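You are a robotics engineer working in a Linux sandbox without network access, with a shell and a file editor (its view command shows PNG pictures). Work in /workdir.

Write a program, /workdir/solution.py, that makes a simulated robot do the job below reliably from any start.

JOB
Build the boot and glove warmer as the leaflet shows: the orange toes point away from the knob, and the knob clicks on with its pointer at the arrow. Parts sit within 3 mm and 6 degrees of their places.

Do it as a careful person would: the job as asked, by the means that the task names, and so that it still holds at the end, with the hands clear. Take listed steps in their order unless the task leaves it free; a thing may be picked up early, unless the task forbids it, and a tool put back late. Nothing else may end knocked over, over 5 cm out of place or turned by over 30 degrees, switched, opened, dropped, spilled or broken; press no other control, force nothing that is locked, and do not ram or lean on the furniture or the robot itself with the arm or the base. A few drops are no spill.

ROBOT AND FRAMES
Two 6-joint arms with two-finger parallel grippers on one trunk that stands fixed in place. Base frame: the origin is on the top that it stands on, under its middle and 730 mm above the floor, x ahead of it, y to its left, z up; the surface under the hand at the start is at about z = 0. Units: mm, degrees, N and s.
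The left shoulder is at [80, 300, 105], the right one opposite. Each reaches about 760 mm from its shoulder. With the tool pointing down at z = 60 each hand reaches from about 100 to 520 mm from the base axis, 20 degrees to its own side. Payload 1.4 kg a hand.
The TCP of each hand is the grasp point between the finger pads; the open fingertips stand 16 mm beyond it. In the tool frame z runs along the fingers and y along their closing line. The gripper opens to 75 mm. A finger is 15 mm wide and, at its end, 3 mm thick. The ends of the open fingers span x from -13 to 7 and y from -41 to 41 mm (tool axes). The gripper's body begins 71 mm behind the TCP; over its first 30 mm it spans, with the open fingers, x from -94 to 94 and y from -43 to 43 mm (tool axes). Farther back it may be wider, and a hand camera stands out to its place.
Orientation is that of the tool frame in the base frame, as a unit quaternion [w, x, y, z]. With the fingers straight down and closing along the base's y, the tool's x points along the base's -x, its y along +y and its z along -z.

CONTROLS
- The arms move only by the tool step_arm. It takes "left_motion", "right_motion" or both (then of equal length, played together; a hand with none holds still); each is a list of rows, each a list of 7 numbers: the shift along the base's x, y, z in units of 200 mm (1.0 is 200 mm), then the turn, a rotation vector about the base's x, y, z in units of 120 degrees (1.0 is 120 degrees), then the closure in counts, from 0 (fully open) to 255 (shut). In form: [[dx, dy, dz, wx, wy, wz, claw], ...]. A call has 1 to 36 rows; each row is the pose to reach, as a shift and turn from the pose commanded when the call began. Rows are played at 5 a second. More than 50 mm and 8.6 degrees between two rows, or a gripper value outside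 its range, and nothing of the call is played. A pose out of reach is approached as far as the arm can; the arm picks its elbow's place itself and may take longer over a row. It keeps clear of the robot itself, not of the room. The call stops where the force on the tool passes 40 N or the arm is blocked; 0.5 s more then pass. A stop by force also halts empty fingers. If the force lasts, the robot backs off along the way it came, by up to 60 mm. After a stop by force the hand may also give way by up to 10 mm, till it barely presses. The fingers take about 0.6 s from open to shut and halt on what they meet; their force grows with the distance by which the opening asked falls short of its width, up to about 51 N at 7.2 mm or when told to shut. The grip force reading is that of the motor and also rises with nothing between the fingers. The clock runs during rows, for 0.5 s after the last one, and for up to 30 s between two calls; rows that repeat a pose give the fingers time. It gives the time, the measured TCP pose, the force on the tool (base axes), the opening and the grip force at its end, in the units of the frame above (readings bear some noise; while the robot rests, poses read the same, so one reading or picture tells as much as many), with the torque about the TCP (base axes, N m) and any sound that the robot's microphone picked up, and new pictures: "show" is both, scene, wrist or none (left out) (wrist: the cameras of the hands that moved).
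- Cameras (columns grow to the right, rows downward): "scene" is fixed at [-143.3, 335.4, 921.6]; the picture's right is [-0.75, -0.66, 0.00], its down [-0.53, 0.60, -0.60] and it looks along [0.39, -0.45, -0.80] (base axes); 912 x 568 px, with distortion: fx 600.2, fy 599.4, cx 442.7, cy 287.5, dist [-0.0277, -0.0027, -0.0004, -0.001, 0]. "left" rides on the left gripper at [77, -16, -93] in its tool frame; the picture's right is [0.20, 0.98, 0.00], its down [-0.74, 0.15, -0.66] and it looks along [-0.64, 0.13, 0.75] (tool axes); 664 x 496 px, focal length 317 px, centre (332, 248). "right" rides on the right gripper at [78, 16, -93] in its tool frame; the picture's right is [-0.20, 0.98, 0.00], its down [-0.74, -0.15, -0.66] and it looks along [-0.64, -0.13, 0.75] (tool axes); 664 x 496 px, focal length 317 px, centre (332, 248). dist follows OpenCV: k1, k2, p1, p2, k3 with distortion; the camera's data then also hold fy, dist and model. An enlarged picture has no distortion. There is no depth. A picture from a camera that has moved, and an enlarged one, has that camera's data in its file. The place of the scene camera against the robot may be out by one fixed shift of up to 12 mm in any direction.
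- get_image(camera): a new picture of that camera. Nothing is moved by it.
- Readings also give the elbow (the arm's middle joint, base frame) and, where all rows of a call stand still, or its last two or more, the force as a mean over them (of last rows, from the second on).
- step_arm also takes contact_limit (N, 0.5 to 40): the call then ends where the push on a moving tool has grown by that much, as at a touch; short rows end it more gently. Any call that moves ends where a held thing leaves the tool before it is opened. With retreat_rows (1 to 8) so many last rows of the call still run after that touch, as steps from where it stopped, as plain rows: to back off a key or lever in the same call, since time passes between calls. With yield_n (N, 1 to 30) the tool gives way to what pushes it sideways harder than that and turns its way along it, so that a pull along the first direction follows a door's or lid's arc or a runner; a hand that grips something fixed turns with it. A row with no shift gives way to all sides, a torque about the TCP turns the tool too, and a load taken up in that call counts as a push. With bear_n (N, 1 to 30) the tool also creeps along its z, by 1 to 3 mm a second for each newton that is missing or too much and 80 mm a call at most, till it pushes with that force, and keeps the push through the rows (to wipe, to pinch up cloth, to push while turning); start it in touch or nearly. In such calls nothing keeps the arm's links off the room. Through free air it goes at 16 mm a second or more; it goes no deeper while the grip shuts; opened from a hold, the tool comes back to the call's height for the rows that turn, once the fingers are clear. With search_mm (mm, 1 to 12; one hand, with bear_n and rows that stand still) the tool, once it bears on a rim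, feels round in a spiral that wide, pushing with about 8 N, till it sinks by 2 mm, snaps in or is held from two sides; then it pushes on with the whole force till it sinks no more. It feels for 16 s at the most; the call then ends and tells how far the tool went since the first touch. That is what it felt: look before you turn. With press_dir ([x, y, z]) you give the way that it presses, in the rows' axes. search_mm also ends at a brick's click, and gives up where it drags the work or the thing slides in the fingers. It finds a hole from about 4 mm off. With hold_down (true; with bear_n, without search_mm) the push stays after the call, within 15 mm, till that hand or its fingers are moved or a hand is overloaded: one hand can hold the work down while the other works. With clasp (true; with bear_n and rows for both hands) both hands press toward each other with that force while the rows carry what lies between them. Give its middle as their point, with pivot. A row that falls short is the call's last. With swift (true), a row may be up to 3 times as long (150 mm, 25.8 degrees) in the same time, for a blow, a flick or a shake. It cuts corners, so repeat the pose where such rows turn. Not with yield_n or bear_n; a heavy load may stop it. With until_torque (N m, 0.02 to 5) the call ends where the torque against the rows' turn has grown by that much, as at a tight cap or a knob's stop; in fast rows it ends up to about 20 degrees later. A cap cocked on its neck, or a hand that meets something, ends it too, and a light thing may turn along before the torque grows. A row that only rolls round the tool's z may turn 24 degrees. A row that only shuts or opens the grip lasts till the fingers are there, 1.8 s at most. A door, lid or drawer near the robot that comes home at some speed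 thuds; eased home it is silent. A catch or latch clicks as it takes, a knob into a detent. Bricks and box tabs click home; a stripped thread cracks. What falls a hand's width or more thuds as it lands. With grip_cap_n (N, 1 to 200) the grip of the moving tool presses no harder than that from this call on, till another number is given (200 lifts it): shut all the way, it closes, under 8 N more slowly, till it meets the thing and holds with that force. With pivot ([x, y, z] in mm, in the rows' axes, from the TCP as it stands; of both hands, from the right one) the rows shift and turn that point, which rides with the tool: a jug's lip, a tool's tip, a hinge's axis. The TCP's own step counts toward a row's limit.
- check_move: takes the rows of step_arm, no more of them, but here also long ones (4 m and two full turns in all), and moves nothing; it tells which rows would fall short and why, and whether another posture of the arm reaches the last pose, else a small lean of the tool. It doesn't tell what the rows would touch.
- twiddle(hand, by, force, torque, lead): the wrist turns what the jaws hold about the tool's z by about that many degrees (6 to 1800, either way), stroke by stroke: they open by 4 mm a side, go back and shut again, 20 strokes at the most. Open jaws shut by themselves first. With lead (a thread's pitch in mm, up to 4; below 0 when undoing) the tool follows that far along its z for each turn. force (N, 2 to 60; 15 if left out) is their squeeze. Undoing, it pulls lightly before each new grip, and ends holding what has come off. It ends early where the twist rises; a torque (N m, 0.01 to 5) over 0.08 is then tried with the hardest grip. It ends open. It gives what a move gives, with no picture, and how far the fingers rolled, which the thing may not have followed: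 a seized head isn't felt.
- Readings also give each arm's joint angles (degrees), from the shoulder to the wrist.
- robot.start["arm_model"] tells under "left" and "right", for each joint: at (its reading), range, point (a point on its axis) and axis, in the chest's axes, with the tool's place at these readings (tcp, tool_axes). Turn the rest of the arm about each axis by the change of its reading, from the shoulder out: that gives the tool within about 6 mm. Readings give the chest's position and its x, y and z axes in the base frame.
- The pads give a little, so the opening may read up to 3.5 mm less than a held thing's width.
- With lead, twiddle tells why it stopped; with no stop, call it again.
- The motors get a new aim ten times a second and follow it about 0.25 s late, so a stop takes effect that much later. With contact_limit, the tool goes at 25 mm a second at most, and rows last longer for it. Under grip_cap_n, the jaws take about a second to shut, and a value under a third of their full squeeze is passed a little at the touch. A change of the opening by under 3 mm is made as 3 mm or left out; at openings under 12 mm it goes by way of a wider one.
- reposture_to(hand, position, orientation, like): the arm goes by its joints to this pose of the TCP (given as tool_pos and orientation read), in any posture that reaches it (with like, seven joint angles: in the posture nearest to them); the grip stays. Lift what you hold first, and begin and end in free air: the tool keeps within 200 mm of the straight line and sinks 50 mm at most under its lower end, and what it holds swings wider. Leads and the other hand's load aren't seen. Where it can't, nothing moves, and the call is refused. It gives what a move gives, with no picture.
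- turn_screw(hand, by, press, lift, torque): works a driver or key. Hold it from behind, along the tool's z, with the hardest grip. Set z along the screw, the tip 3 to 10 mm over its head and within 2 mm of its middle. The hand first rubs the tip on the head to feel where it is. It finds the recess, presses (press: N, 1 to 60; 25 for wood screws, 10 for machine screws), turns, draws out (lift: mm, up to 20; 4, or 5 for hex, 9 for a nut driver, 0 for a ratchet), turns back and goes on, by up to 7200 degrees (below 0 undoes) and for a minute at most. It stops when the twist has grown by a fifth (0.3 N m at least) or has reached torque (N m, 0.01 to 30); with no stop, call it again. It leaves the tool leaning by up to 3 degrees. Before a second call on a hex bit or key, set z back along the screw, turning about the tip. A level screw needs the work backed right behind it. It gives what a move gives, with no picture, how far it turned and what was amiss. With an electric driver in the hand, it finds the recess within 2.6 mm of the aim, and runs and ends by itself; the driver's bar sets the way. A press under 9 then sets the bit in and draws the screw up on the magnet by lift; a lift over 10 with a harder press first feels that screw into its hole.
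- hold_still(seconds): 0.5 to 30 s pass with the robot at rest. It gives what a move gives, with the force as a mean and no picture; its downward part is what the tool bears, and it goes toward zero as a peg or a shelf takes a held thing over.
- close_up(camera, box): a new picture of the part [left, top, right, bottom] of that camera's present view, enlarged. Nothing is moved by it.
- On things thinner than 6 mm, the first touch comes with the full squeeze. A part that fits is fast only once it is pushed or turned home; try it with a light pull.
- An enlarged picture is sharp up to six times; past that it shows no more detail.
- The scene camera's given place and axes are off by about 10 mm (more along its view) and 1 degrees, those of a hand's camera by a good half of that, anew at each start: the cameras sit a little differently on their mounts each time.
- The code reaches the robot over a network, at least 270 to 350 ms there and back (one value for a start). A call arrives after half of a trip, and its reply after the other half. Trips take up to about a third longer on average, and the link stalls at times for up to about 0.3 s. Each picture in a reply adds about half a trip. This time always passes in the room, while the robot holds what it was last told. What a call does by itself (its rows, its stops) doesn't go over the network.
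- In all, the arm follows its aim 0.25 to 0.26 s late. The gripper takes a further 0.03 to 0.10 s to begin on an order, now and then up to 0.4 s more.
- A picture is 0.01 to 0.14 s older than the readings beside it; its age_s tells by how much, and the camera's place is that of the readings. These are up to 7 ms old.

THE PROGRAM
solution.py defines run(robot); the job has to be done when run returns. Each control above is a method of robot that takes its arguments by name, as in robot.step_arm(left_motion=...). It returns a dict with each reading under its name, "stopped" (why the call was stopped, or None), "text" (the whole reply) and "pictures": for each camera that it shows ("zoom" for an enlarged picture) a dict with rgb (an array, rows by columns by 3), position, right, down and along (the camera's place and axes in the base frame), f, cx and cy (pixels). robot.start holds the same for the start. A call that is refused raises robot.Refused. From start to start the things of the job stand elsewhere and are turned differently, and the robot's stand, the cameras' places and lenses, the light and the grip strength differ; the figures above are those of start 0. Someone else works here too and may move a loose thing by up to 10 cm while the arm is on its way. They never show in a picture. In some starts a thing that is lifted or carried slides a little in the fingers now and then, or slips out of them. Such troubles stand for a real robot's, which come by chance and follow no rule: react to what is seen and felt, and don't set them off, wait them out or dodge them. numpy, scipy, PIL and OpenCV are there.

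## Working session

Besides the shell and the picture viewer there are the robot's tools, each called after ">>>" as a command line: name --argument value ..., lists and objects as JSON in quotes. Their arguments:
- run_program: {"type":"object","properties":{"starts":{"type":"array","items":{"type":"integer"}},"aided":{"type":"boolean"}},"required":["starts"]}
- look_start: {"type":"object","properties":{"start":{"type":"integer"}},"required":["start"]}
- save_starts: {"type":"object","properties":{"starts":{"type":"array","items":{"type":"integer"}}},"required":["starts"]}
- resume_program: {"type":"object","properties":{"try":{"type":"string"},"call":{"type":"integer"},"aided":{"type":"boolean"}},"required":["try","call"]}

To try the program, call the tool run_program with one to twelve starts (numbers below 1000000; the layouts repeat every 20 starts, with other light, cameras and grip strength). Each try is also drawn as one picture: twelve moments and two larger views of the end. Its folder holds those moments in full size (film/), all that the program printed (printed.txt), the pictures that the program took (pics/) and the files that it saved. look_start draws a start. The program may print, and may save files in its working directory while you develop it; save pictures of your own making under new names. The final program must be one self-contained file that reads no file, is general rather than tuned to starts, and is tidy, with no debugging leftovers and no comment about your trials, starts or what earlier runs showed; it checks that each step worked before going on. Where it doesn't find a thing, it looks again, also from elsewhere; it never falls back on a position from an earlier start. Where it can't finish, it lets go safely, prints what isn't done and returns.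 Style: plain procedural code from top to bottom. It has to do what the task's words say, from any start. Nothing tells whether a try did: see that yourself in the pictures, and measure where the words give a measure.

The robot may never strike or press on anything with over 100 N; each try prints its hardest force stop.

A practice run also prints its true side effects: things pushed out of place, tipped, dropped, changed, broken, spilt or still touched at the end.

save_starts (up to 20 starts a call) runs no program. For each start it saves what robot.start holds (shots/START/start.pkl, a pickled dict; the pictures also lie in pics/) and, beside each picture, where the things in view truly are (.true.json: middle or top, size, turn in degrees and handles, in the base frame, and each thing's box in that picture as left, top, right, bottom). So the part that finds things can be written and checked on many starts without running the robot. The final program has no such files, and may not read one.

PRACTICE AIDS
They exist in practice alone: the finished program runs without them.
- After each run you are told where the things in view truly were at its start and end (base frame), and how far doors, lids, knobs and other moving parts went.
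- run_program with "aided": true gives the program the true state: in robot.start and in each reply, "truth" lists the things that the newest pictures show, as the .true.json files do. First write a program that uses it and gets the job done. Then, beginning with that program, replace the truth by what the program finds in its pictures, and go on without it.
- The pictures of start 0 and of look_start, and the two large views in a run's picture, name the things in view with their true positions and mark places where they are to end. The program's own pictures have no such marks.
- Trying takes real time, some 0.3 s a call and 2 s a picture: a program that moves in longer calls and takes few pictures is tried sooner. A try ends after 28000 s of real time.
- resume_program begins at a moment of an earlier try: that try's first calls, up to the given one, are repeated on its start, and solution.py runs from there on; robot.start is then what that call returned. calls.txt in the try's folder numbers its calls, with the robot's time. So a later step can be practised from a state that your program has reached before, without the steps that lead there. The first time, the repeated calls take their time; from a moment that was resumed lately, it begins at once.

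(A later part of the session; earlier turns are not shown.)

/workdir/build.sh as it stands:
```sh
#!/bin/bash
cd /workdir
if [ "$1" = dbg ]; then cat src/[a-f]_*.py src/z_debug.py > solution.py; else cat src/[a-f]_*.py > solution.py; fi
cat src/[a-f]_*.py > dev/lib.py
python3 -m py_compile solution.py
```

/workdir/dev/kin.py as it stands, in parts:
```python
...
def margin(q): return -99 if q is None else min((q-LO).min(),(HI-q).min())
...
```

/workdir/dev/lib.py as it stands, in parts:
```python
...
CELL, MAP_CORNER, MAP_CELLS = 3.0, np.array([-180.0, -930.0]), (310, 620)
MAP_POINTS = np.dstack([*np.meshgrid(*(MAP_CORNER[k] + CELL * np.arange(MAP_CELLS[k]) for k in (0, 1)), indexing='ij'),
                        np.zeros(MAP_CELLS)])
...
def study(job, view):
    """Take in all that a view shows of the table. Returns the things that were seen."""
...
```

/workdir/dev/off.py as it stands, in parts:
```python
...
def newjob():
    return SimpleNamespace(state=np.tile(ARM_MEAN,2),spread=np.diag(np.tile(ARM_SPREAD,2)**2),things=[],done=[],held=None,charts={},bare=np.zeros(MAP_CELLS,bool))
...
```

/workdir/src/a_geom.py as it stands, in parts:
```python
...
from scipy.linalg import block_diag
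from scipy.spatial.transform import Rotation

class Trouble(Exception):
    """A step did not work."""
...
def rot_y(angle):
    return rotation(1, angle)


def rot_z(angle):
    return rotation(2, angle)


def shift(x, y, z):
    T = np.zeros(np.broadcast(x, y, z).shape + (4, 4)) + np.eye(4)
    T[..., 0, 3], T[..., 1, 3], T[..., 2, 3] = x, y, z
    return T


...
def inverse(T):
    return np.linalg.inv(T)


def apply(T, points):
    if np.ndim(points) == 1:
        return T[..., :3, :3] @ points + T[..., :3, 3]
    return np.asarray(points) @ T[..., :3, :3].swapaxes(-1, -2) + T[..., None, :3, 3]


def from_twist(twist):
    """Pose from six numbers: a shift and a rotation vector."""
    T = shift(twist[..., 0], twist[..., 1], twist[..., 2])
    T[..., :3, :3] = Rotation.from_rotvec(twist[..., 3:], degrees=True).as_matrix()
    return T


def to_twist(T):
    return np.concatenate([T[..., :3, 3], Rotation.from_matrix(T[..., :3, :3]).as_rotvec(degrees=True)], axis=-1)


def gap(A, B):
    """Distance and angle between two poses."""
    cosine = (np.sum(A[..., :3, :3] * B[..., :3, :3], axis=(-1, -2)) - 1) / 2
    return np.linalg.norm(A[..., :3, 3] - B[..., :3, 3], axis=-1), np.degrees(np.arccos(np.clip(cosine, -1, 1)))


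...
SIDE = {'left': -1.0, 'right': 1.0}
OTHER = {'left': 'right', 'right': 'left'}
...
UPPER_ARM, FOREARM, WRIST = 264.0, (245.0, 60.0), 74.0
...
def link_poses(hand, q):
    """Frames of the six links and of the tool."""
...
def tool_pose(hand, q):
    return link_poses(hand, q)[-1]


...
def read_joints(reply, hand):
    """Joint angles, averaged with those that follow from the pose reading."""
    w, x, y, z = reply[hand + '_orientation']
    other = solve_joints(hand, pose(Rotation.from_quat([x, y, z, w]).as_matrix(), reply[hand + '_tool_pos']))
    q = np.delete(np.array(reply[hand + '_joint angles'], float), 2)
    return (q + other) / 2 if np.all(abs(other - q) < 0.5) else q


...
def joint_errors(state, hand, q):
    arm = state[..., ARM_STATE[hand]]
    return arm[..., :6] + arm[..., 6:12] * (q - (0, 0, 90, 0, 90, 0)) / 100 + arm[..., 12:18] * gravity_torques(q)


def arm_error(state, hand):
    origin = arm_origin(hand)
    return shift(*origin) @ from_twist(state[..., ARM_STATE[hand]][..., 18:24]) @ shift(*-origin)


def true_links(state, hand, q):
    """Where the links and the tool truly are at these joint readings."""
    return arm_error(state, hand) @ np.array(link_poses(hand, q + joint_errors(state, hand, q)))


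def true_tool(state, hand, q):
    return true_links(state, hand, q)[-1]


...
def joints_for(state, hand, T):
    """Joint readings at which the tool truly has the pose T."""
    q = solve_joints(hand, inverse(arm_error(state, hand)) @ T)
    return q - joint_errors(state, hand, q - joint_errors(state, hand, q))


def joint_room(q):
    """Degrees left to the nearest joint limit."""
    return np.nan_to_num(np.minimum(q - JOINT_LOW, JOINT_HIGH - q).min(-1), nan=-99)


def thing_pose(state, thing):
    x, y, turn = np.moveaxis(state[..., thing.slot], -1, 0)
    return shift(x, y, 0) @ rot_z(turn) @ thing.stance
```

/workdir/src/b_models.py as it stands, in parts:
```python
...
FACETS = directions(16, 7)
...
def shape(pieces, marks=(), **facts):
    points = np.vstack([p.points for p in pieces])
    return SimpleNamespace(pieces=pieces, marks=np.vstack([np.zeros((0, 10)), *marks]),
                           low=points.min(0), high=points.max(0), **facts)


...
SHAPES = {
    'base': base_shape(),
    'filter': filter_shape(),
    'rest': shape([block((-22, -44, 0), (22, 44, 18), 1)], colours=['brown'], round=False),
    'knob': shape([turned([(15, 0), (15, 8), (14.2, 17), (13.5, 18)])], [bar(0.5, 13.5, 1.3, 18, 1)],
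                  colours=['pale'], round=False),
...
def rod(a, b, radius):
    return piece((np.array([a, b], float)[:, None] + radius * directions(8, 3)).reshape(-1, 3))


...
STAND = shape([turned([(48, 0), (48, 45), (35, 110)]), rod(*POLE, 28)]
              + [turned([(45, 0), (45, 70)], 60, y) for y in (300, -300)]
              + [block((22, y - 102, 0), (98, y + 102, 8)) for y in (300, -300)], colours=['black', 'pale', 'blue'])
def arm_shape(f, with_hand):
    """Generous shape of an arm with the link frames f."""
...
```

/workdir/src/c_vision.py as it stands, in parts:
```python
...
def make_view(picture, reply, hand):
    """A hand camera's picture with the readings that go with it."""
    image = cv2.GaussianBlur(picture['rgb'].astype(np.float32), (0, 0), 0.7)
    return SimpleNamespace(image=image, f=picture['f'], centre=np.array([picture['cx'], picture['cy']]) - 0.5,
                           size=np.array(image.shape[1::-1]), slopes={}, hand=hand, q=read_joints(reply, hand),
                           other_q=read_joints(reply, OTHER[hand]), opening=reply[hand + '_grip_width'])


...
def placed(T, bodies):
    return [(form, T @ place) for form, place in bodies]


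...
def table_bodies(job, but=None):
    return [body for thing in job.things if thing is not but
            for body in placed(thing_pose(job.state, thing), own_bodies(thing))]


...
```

```bash
cd /workdir && df -h /workdir /tmp | cat && cat > src/e_motion.py <<'E'
# ---------------------------------------------------------------- keeping clear
# The moving arm is covered by balls (x, y, z, radius); all but the fingers' include a safety margin.

FINGER_BALLS = [(1.5, 1.5, 10.5, 5.5), (1, 3, 0, 7), (-11, 2, -1, 6), (-1, 6, -18, 10), (-22, 4, -17, 9),
                (-3, 10, -40, 14), (-25, 9, -40, 14), (-46, 8, -42, 13)]
BODY_BALLS = [(x, y, -78, 23) for x in (-2, -40, -78) for y in (-42, 0, 42)] + [(-44, 0, z, 42) for z in (-115, -150)]
ARM_BALLS = [(1, (0, 0, z), 46) for z in (110, 160, 210, 264)] + [(2, (x, 0, 55), 44) for x in (20, 75, 130, 185)] + [
    (3, (0, 0, 0), 48), (4, (0, 0, 0), 48)]
POSTS = shape([rod((60, y, 0), (60, y, 75), 62) for y in (300, -300)])
FOREIGN_HEIGHTS = (125, 200, 280)


def hand_balls(hand, opening):
    camera = [(77, 16 * SIDE[hand], -93, 24), (45, 10 * SIDE[hand], -102, 15)]
    fingers = [(x, s * (opening / 2 + y), z, r) for x, y, z, r in FINGER_BALLS for s in (1, -1)]
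    return np.array(fingers + camera + BODY_BALLS)


def held_balls(held):
    """Balls that cover the part in the hand, in the tool's frame."""
    form = SHAPES[held.kind]
    radius = (form.high - form.low).min() / 2
    spans = [np.linspace(low + radius, high - radius, 1 + int((high - low - 2 * radius) / radius + 0.9))
             for low, high in zip(form.low, form.high)]
    centres = np.stack(np.meshgrid(*spans), axis=-1).reshape(-1, 3)
    return np.c_[apply(held.pose, centres), np.full(len(centres), 1.3 * radius)]


def foreign_map(job):
    """Cells taken by wide things that are no part of the job: where no table was seen and no part stands."""
    unknown = (~job.bare & (MAP_POINTS[..., 0] > 170)).astype(np.uint8)
    for form, T in table_bodies(job):
        for part in form.pieces:
            cells = (apply(T, part.points)[:, 1::-1] - MAP_CORNER[::-1]) / CELL
            hull = cv2.convexHull(cells.astype(np.int32))
            cv2.fillConvexPoly(unknown, hull, 0)
            cv2.polylines(unknown, [hull], True, 0, 16)
    unknown = cv2.morphologyEx(unknown, cv2.MORPH_CLOSE, np.ones((5, 5)))
    return cv2.morphologyEx(unknown, cv2.MORPH_OPEN, np.ones((25, 25))) > 0


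def surroundings(job, hand, but=None):
    """What this arm has to keep clear of. Foreign things are taken to be the taller the farther off they are."""
    bodies = table_bodies(job, but) + [(STAND, np.eye(4)), (POSTS, np.eye(4))]
    bodies += placed(thing_pose(job.state, but), but.extras) if but else []
    bodies.append((arm_shape(true_links(job.state, OTHER[hand], job.q[OTHER[hand]]), True), np.eye(4)))
    foreign = foreign_map(job)
    fields = [CELL * cv2.distanceTransform((~(foreign & (MAP_POINTS[..., 0] > start))).astype(np.uint8), cv2.DIST_L2, 5)
              for start in (0, 485, 530)]
    return SimpleNamespace(bodies=bodies, fields=fields)


def room_around(scene, points):
    """Distance from each point to the nearest obstacle, correct up to some 100 mm."""
    cells = np.clip(np.round((points[:, :2] - MAP_CORNER) / CELL).astype(int), 0, np.array(MAP_CELLS) - 1)
    room = points[:, 2].copy()
    for field, height in zip(scene.fields, FOREIGN_HEIGHTS):
        room = np.minimum(room, np.hypot(field[cells[:, 0], cells[:, 1]], np.maximum(points[:, 2] - height, 0)))
    tree = cKDTree(points, balanced_tree=False, compact_nodes=False)
    for form, T in scene.bodies:
        for part in form.pieces:
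            near = np.array(tree.query_ball_point(apply(T, part.centre), part.radius + 90), int)
            near = near[np.linalg.norm(points[near] - apply(T, part.centre), axis=1) - part.radius < room[near]]
            beyond = apply(inverse(T), points[near]).astype(np.float32) @ FACETS.T.astype(np.float32)
            room[near] = np.minimum(room[near], (beyond - part.reach.astype(np.float32)).max(1, initial=-99))
    return room


def clearances(job, hand, q, balls, scene):
    """Gap to the nearest obstacle for each row of joint readings and each ball of the hand and the arm."""
    links = true_links(job.state, hand, q)
    centres = apply(links[-1], balls[:, :3])
    along = np.clip(np.einsum('nbk,nk->nb', centres - links[1][:, None, :3, 3], links[1][:, :3, 2]), 0, UPPER_ARM)
    axis = links[1][:, None, :3, 3] + along[..., None] * links[1][:, None, :3, 2]
    to_upper_arm = np.linalg.norm(centres - axis, axis=2) - 44
    centres = np.concatenate([centres] + [apply(links[link], [centre]) for link, centre, _ in ARM_BALLS], axis=1)
    room = room_around(scene, centres.reshape(-1, 3)).reshape(centres.shape[:2])
    room[:, :len(balls)] = np.minimum(room[:, :len(balls)], to_upper_arm)
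    return room - np.r_[balls[:, 3], [radius for _, _, radius in ARM_BALLS]]


def stop_costs(job, hand, stops, balls, scene):
    """Cost of each series of tool poses, given along the first axis; infinite where one can't be taken."""
    q = joints_for(job.state, hand, stops)
    room = joint_room(q).min(0)
    costs = np.full(room.shape, np.inf)
    fine = room > 1.5
    if fine.any():
        gaps = clearances(job, hand, q[:, fine].reshape(-1, 6), balls, scene).reshape(len(stops), fine.sum(), -1).min(0)
        twisted = np.abs(q[0][fine][:, 4:] - (90, 0)) @ (0.012, 0.005)
        costs[fine] = np.where(gaps.min(1) > 0, 3 * np.exp(-gaps / 7).sum(1) + 4 * np.exp(-room[fine] / 5) + twisted, np.inf)
    return costs


def raised_joints(job, hand, q, rise):
    """The same hand position higher up, with the fingers leaning outward as far as that takes."""
    T = true_tool(job.state, hand, q)
    outward = rot_z(SIDE[hand] * q[0])
    leaning = outward @ rot_y(-np.arange(0, 70, 5)) @ inverse(outward)
    options = joints_for(job.state, hand, shift(*T[:3, 3] + (0, 0, rise)) @ leaning @ shift(*-T[:3, 3]) @ T)
    return options[joint_room(options) > 2][:1]


def find_route(job, hand, goal):
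    """Joint readings from the present ones to the goal, between which the arm can move evenly."""
    start, scene = job.q[hand], surroundings(job, hand)
    balls = hand_balls(hand, job.opening[hand])
    if job.held and job.held.hand == hand:
        balls = np.vstack([balls, held_balls(job.held)])
    nodes = [start, goal] + [q for end in (start, goal) for rise in (50, 120, 210) for q in raised_joints(job, hand, end, rise)]
    for share in (0, 0.5, 1):
        turn, *_, roll = start + share * (goal - start)
        nodes.append(np.array([turn, -15, 95, 60, 90, roll]))
    random = np.random.default_rng(0)
    for _ in range(3):
        points = np.array(nodes)
        first, second = np.triu_indices(len(points), 1)
        legs = points[first] + np.linspace(0, 1, 26)[:, None, None] * (points[second] - points[first])
        gaps = clearances(job, hand, legs.reshape(-1, 6), balls, scene).reshape(*legs.shape[:2], -1)
        allowed = np.minimum(gaps[[0, -1], 0].min(0) - 2, 4)
        tools = true_tool(job.state, hand, legs)
        lengths = np.sum(np.tensordot((1, 3), gap(tools[1:], tools[:-1]), 1), axis=0)
        graph = np.zeros((len(points), len(points)))
        graph[first, second] = (40 + lengths) * (1 + 25 * np.exp(-gaps.min(2) / 12).mean(0)) * np.all(gaps > allowed, axis=(0, 2))
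        previous = dijkstra(graph, False, 1, return_predecessors=True)[1]
        if previous[0] >= 0:
            route = [0]
            while route[-1] != 1:
                route.append(previous[route[-1]])
            return points[route]
        guesses = points[random.integers(len(points), size=60)] + random.normal(size=(60, 6)) * (15, 15, 15, 20, 20, 30)
        guesses = guesses[joint_room(guesses) > 2]
        nodes += list(guesses[np.argsort(-clearances(job, hand, guesses, balls, scene).min(1))[:8]])
    raise Trouble(f'the {hand} arm has no clear way')


# ---------------------------------------------------------------- moving and looking

PARKED = np.array([-90.0, -15, 95, 60, 90, 0])


def note_reply(job, reply):
    job.reply = reply
    job.q = {hand: read_joints(reply, hand) for hand in SIDE}
    return reply


def play_rows(job, hand, poses, **options):
    """One call that takes the tool's pose reading through these poses."""
    now = tool_pose(hand, job.q[hand])
    shifts = (poses[:, :3, 3] - now[:3, 3]) / 200
    turns = Rotation.from_matrix(poses[:, :3, :3] @ now[:3, :3].T).as_rotvec(degrees=True) / 120
    closure = 255 if job.gripping[hand] else round(255 * (1 - job.opening[hand] / 75))
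    rows = np.c_[shifts, turns, np.full(len(poses), closure)].tolist()
    return note_reply(job, job.robot.step_arm(**{hand + '_motion': rows}, **options))


def stay(job, hand, rows, **options):
    return play_rows(job, hand, np.array([tool_pose(hand, job.q[hand])] * rows), **options)


def follow(job, hand, route):
    """Move evenly in the joints from each set of readings to the next."""
    job.play[hand] = np.zeros(6)
    for goal in route:
        fine = tool_pose(hand, np.linspace(job.q[hand], goal, 41))
        distance, angle = gap(fine[1:], fine[:-1])
        steps = int(40 * max(distance.max() / 40, angle.max() / 7.5)) + 1
        poses = tool_pose(hand, np.linspace(job.q[hand], goal, steps + 1)[1:])
        for chunk in np.array_split(poses, 1 + (steps - 1) // 22):
            if play_rows(job, hand, chunk)['stopped'] or gap(tool_pose(hand, job.q[hand]), chunk[-1])[0] > 25:
                raise Trouble(f'the {hand} arm was held up on its way')


def travel(job, hand, goal):
    """Go to these joint readings by a clear way, with the other arm parked."""
    for arm, q in ((OTHER[hand], PARKED), (hand, goal)):
        if abs(job.q[arm] - q).max() > (8 if arm != hand else 0.3):
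            follow(job, arm, find_route(job, arm, q)[1:])


def hand_pose(job, hand):
    return true_tool(job.state, hand, job.q[hand] + job.play[hand])


def slide(job, hand, T, step=20, **options):
    """Move the tool in a straight line to the true pose T, by so many mm a row."""
    q = joints_for(job.state, hand, T) - job.play[hand]
    if joint_room(q) < -1.5:
        raise Trouble(f'a pose is out of the {hand} arm\'s reach')
    now = tool_pose(hand, job.q[hand])
    twist = to_twist(inverse(now) @ tool_pose(hand, q))
    steps = min(36, 1 + int(max(np.linalg.norm(twist[:3]) / step, np.linalg.norm(twist[3:]) / 5)))
    return play_rows(job, hand, now @ from_twist(np.linspace(0, 1, steps + 1)[1:, None] * twist), **options)


def settle(job, hand, T, within, point=(0, 0, 0)):
    """Correct the tool's pose until this point of it is so near its place."""
    for _ in range(5):
        now = hand_pose(job, hand)
        if np.linalg.norm((apply(now, point) - apply(T, point)) * (1, 1, 0.5)) < within and gap(now, T)[1] < 0.5 + within:
            return
        slide(job, hand, T)


def set_opening(job, hand, opening):
    job.opening[hand], job.gripping[hand] = opening, False
    stay(job, hand, 3)


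def take_view(job, hand):
    return make_view(stay(job, hand, 1, show='wrist')['pictures'][hand], job.reply, hand)


def look(job, hand):
    """Take a picture with this hand and study it."""
    view = take_view(job, hand)
    if job.held and job.held.hand == hand:
        measure_held(job, view)
    view.seen = study(job, view)
    job.play[hand] = view.q - job.q[hand]
    return view


E
python3 - <<'E'
s=open('/workdir/src/a_geom.py').read()
s=s.replace("from scipy.spatial.transform","from scipy.sparse.csgraph import dijkstra\nfrom scipy.spatial import cKDTree\nfrom scipy.spatial.transform")
s=s.replace("    return arm_error(state, hand) @ np.array(link_poses(hand, q + joint_errors(state, hand, q)))","    error = arm_error(state, hand)\n    return [error @ T for T in link_poses(hand, q + joint_errors(state, hand, q))]")
open('/workdir/src/a_geom.py','w').write(s)
E
./build.sh; cat > tmp/s2.py <<'E'
import sys;sys.path.insert(0,'dev')
from off import *
import re
D=pickle.load(open('runs/005_start1/chk.pkl','rb'))
X=[];Y=[]
for Q,t in D:
    bad=[int(x) for x in re.findall(r'\d+',t.split('(')[0])]
    if bad and 'body' not in t: continue
    n=bad[0] if bad else 31
    if n<=7: continue
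    for k in range(max(7,n-3),min(n,30)+1):
        X.append(Q[k-1]);Y.append(k==n)
X=np.array(X);Y=np.array(Y)
job=newjob();job.state[:]=0;job.bare[:]=1;job.q={'left':np.array([30,-20,100,70,90,0.])}
t0=time.time();c=clearances(job,'right',X,hand_balls('right',75),surroundings(job,'right'));print(len(X),time.time()-t0)
m=c.min(1);ok=joint_room(X)>0
print('fail',np.percentile(m[Y&ok],[50,75,90,95,99,100]),'ok',np.percentile(m[~Y&ok],[0,1,5,10,25]),(m[~Y]<0).mean())
for k in np.nonzero(Y&ok&(m>0))[0]: print(X[k],m[k].round(),c[k].argmin(),tool_pose('right',X[k])[:3,3])
print(tool_pose('right',PARKED),link_poses('right',PARKED)[2][:3,3])
E
python3 tmp/s2.py
```

```text
Filesystem      Size  Used Avail Use% Mounted on
/dev/vda        252G  2.6G   79G   4% /
/dev/vda        252G  2.6G   79G   4% /
1536 0.054247379302978516
fail [-10.8  -6.    1.2   8.8  26.4  26.5] ok [-43.7 -35.1 -14.8  -8.    4.2] 0.19020581973030518
[ 69.8 -15.3 141.3  46.   87.1 -19.6] 2.0 16 [ 127.  -136.8   20. ]
[-95.2 -26.6 146.1  36.6  87.3  -5.8] 7.0 16 [  45.  -501.3   34.8]
[ 83.9 -24.5 145.   42.9  92.5   8.3] 1.0 16 [  79.9 -122.2   29.7]
[ 61.8 -30.1 145.2  60.1  60.3 -71.9] 12.0 20 [  86.2 -153.6   44.4]
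[ 63.1 -40.2 140.5  45.9  87.6  -2.7] 1.0 16 [ 145.6 -120.7   98.1]
[ 79.5 -23.2 144.8  56.9  78.4 -82.2] 9.0 1 [  97.7 -147.7   24.7]
[  76.6  -20.4  129.3   77.9   70.2 -105.2] 27.0 29 [  81.5 -139.1   85.2]
[ 67.5 -54.  147.4  34.6  88.4  -1.2] 10.0 16 [139.4 -98.3 122.7]
[ 72.2 -23.7 136.9  66.9  88.7  31.6] 26.0 11 [  72.6 -173.    65.5]
[ 82.6 -24.5 138.6  68.1 102.4  99.3] 27.0 29 [  73.4 -144.4   54. ]
[ 68.5 -54.4 146.7  35.7  77.3  -8.5] 8.0 16 [110.  -90.5 128.5]
[ 88.5 -19.7 143.1  44.3  91.4   6.6] 3.0 16 [  63.9 -122.9   24.5]
[ 82.  -21.3 139.1  62.7  89.8  27.2] 23.0 16 [  57.3 -170.3   50. ]
[[  -0.     1.     0.    60. ]
 [   0.8    0.    -0.6 -603.3]
 [  -0.6    0.    -0.8  249.2]
 [   0.     0.     0.     1. ]] [  60.  -251.7  359.9]/workdir/dev/lib.py:989: RuntimeWarning: overflow encountered in multiply
  fields = [CELL * cv2.distanceTransform((~(foreign & (MAP_POINTS[..., 0] > start))).astype(np.uint8), cv2.DIST_L2, 5)
```

```bash
cd /workdir && cat build.sh && wc -l src/* && cat src/a_geom.py
```

```text
#!/bin/bash
cd /workdir
if [ "$1" = dbg ]; then cat src/[a-f]_*.py src/z_debug.py > solution.py; else cat src/[a-f]_*.py > solution.py; fi
cat src/[a-f]_*.py > dev/lib.py
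python3 -m py_compile solution.py
  221 src/a_geom.py
  175 src/b_models.py
  301 src/c_vision.py
  244 src/d_detect.py
  224 src/e_motion.py
    0 src/f_task.py
    0 src/z_debug.py
 1165 total
"""Build the boot and glove warmer in the order of its leaflet.

The hand cameras survey the table and are calibrated on the fingers and on the things they see.
Each part is then measured where it stands, gripped, measured again in the hand, lined up over
its seat, pushed home and checked. Units are mm, degrees and N; poses are 4 x 4 matrices, and
most functions of poses and joint angles also take arrays of them.
"""
from types import SimpleNamespace

import cv2
import numpy as np
from scipy.linalg import block_diag
from scipy.sparse.csgraph import dijkstra
from scipy.spatial import cKDTree
from scipy.spatial.transform import Rotation


class Trouble(Exception):
    """A step did not work."""


# ---------------------------------------------------------------- poses

def rotation(axis, angle):
    c, s = np.cos(np.radians(angle)), np.sin(np.radians(angle))
    i, j = (axis + 1) % 3, (axis + 2) % 3
    T = np.zeros(np.shape(angle) + (4, 4))
    T[..., axis, axis] = T[..., 3, 3] = 1
    T[..., i, i], T[..., i, j], T[..., j, i], T[..., j, j] = c, -s, s, c
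    return T


def rot_x(angle):
    return rotation(0, angle)


def rot_y(angle):
    return rotation(1, angle)


def rot_z(angle):
    return rotation(2, angle)


def shift(x, y, z):
    T = np.zeros(np.broadcast(x, y, z).shape + (4, 4)) + np.eye(4)
    T[..., 0, 3], T[..., 1, 3], T[..., 2, 3] = x, y, z
    return T


def pose(axes, position):
    T = np.eye(4)
    T[:3, :3], T[:3, 3] = axes, position
    return T


def inverse(T):
    return np.linalg.inv(T)


def apply(T, points):
    if np.ndim(points) == 1:
        return T[..., :3, :3] @ points + T[..., :3, 3]
    return np.asarray(points) @ T[..., :3, :3].swapaxes(-1, -2) + T[..., None, :3, 3]


def from_twist(twist):
    """Pose from six numbers: a shift and a rotation vector."""
    T = shift(twist[..., 0], twist[..., 1], twist[..., 2])
    T[..., :3, :3] = Rotation.from_rotvec(twist[..., 3:], degrees=True).as_matrix()
    return T


def to_twist(T):
    return np.concatenate([T[..., :3, 3], Rotation.from_matrix(T[..., :3, :3]).as_rotvec(degrees=True)], axis=-1)


def gap(A, B):
    """Distance and angle between two poses."""
    cosine = (np.sum(A[..., :3, :3] * B[..., :3, :3], axis=(-1, -2)) - 1) / 2
    return np.linalg.norm(A[..., :3, 3] - B[..., :3, 3], axis=-1), np.degrees(np.arccos(np.clip(cosine, -1, 1)))


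def heading(T):
    return np.degrees(np.arctan2(T[1, 0], T[0, 0]))


def lean(T):
    return np.degrees(np.arccos(np.clip(T[..., 2, 2], -1, 1)))


# ---------------------------------------------------------------- the arms

SIDE = {'left': -1.0, 'right': 1.0}
OTHER = {'left': 'right', 'right': 'left'}
JOINT_LOW = np.array([-148.0, -88, 2, -88, 2, -118])
JOINT_HIGH = np.array([173.0, 118, 150, 88, 178, 118])
TOOL_DOWN = rot_y(180)
UPPER_ARM, FOREARM, WRIST = 264.0, (245.0, 60.0), 74.0
TOOL_OFFSET = np.array([44.0, 0, 166.3])


def arm_origin(hand):
    return np.array([60.0, -300 * SIDE[hand], 104.9])


def link_poses(hand, q):
    """Frames of the six links and of the tool."""
    s, q = SIDE[hand], np.moveaxis(q, -1, 0)
    frames = [shift(*arm_origin(hand)) @ rot_z(s * q[0])]
    for step in (shift(20, 0, 0) @ rot_y(q[1]),
                 shift(0, 0, UPPER_ARM) @ rot_y(q[2] - 90),
                 shift(FOREARM[0], 0, FOREARM[1]) @ rot_y(q[3] - 90),
                 shift(0, 0, -WRIST) @ rot_x(s * (90 - q[4])),
                 rot_z(-s * q[5]),
                 TOOL_DOWN @ shift(*TOOL_OFFSET)):
        frames.append(frames[-1] @ step)
    return frames


def tool_pose(hand, q):
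    return link_poses(hand, q)[-1]


def solve_joints(hand, T):
    """Elbow-up joint angles for a tool pose, with NaN among them if it is too far away."""
    s = SIDE[hand]
    wrist = apply(T, -TOOL_OFFSET) - arm_origin(hand)
    yaw = np.arctan2(wrist[..., 1], wrist[..., 0])
    M = rot_z(-np.degrees(yaw)) @ T @ TOOL_DOWN
    pitch = np.arctan2(M[..., 0, 2], M[..., 2, 2])
    side = np.arcsin(-np.clip(M[..., 1, 2], -1, 1))
    roll = np.arctan2(M[..., 1, 0], M[..., 1, 1])
    x = np.hypot(wrist[..., 0], wrist[..., 1]) - 20 + WRIST * np.sin(pitch)
    z = wrist[..., 2] + WRIST * np.cos(pitch)
    a, b, d = UPPER_ARM, np.hypot(*FOREARM), np.hypot(x, z)
    d = np.where((d > 20) & (d < a + b - 3), d, np.nan)
    shoulder = np.arctan2(x, z) - np.arccos((a * a + d * d - b * b) / (2 * a * d))
    elbow = np.arccos((d * d - a * a - b * b) / (2 * a * b)) + np.arctan2(FOREARM[1], FOREARM[0])
    return np.degrees(np.stack([s * yaw, shoulder, elbow, pitch - shoulder - elbow + np.pi,
                                np.pi / 2 - s * side, -s * roll], axis=-1))


def gravity_torques(q):
    """Torques of the arm's own weight about its joints, in N m."""
    upper, fore, wrist = np.moveaxis(np.radians(np.cumsum(q[..., 1:4], axis=-1) - (0, 90, 180)), -1, 0)
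    loads = np.stack([8.2 * np.sin(upper), 4.8 * np.cos(fore - 0.26), -1.5 * np.sin(wrist)], axis=-1)
    return loads @ np.array([[0, 1, 0, 0, 0, 0], [0, 1, 1, 0, 0, 0], [0, 1, 1, 1, 0, 0]])


def read_joints(reply, hand):
    """Joint angles, averaged with those that follow from the pose reading."""
    w, x, y, z = reply[hand + '_orientation']
    other = solve_joints(hand, pose(Rotation.from_quat([x, y, z, w]).as_matrix(), reply[hand + '_tool_pos']))
    q = np.delete(np.array(reply[hand + '_joint angles'], float), 2)
    return (q + other) / 2 if np.all(abs(other - q) < 0.5) else q


def camera_mount(hand):
    s = SIDE[hand]
    axes = np.array([[-0.2035 * s, 0.979, 0], [-0.7385, -0.1535 * s, -0.6565], [-0.643, -0.1335 * s, 0.754]])
    return pose(Rotation.from_matrix(axes.T).as_matrix(), (77.0, 16.0 * s, -93.0))


# ---------------------------------------------------------------- calibration
# One state vector holds five groups of six numbers for each arm: the joints' offsets, scale errors
# and sag under load, and the errors in the mounts of the arm and of its camera. After them come
# the place and heading of each thing on the table.

MOUNT = {hand: camera_mount(hand) for hand in SIDE}
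ARM_STATE = {'left': slice(0, 30), 'right': slice(30, 60)}
ARM_MEAN = np.ravel([[0] * 6, [0] * 6, [0, 0.2, 0.03, 0.45, 0, 0], [0, 0, 0, 0, -0.3, 0], [0] * 6])
ARM_SPREAD = np.ravel([[0.8, 0.8, 0.8, 2, 2, 4], [0.5] * 6, [0.01, 0.2, 0.1, 0.4, 0.01, 0.01],
                       [9, 6, 4, 0.3, 0.5, 0.01], [4, 4, 8, 0.6, 0.6, 0.6]])
JOINT_PLAY = np.array([0.12, 0.08, 0.08, 0.15, 0.15, 0.15])


def joint_errors(state, hand, q):
    arm = state[..., ARM_STATE[hand]]
    return arm[..., :6] + arm[..., 6:12] * (q - (0, 0, 90, 0, 90, 0)) / 100 + arm[..., 12:18] * gravity_torques(q)


def arm_error(state, hand):
    origin = arm_origin(hand)
    return shift(*origin) @ from_twist(state[..., ARM_STATE[hand]][..., 18:24]) @ shift(*-origin)


def true_links(state, hand, q):
    """Where the links and the tool truly are at these joint readings."""
    error = arm_error(state, hand)
    return [error @ T for T in link_poses(hand, q + joint_errors(state, hand, q))]


def true_tool(state, hand, q):
    return true_links(state, hand, q)[-1]


def true_mount(state, hand):
    return MOUNT[hand] @ from_twist(state[..., ARM_STATE[hand]][..., 24:])


def true_camera(state, hand, q):
    return true_tool(state, hand, q) @ true_mount(state, hand)


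def joints_for(state, hand, T):
    """Joint readings at which the tool truly has the pose T."""
    q = solve_joints(hand, inverse(arm_error(state, hand)) @ T)
    return q - joint_errors(state, hand, q - joint_errors(state, hand, q))


def joint_room(q):
    """Degrees left to the nearest joint limit."""
    return np.nan_to_num(np.minimum(q - JOINT_LOW, JOINT_HIGH - q).min(-1), nan=-99)


def thing_pose(state, thing):
    x, y, turn = np.moveaxis(state[..., thing.slot], -1, 0)
    return shift(x, y, 0) @ rot_z(turn) @ thing.stance
```

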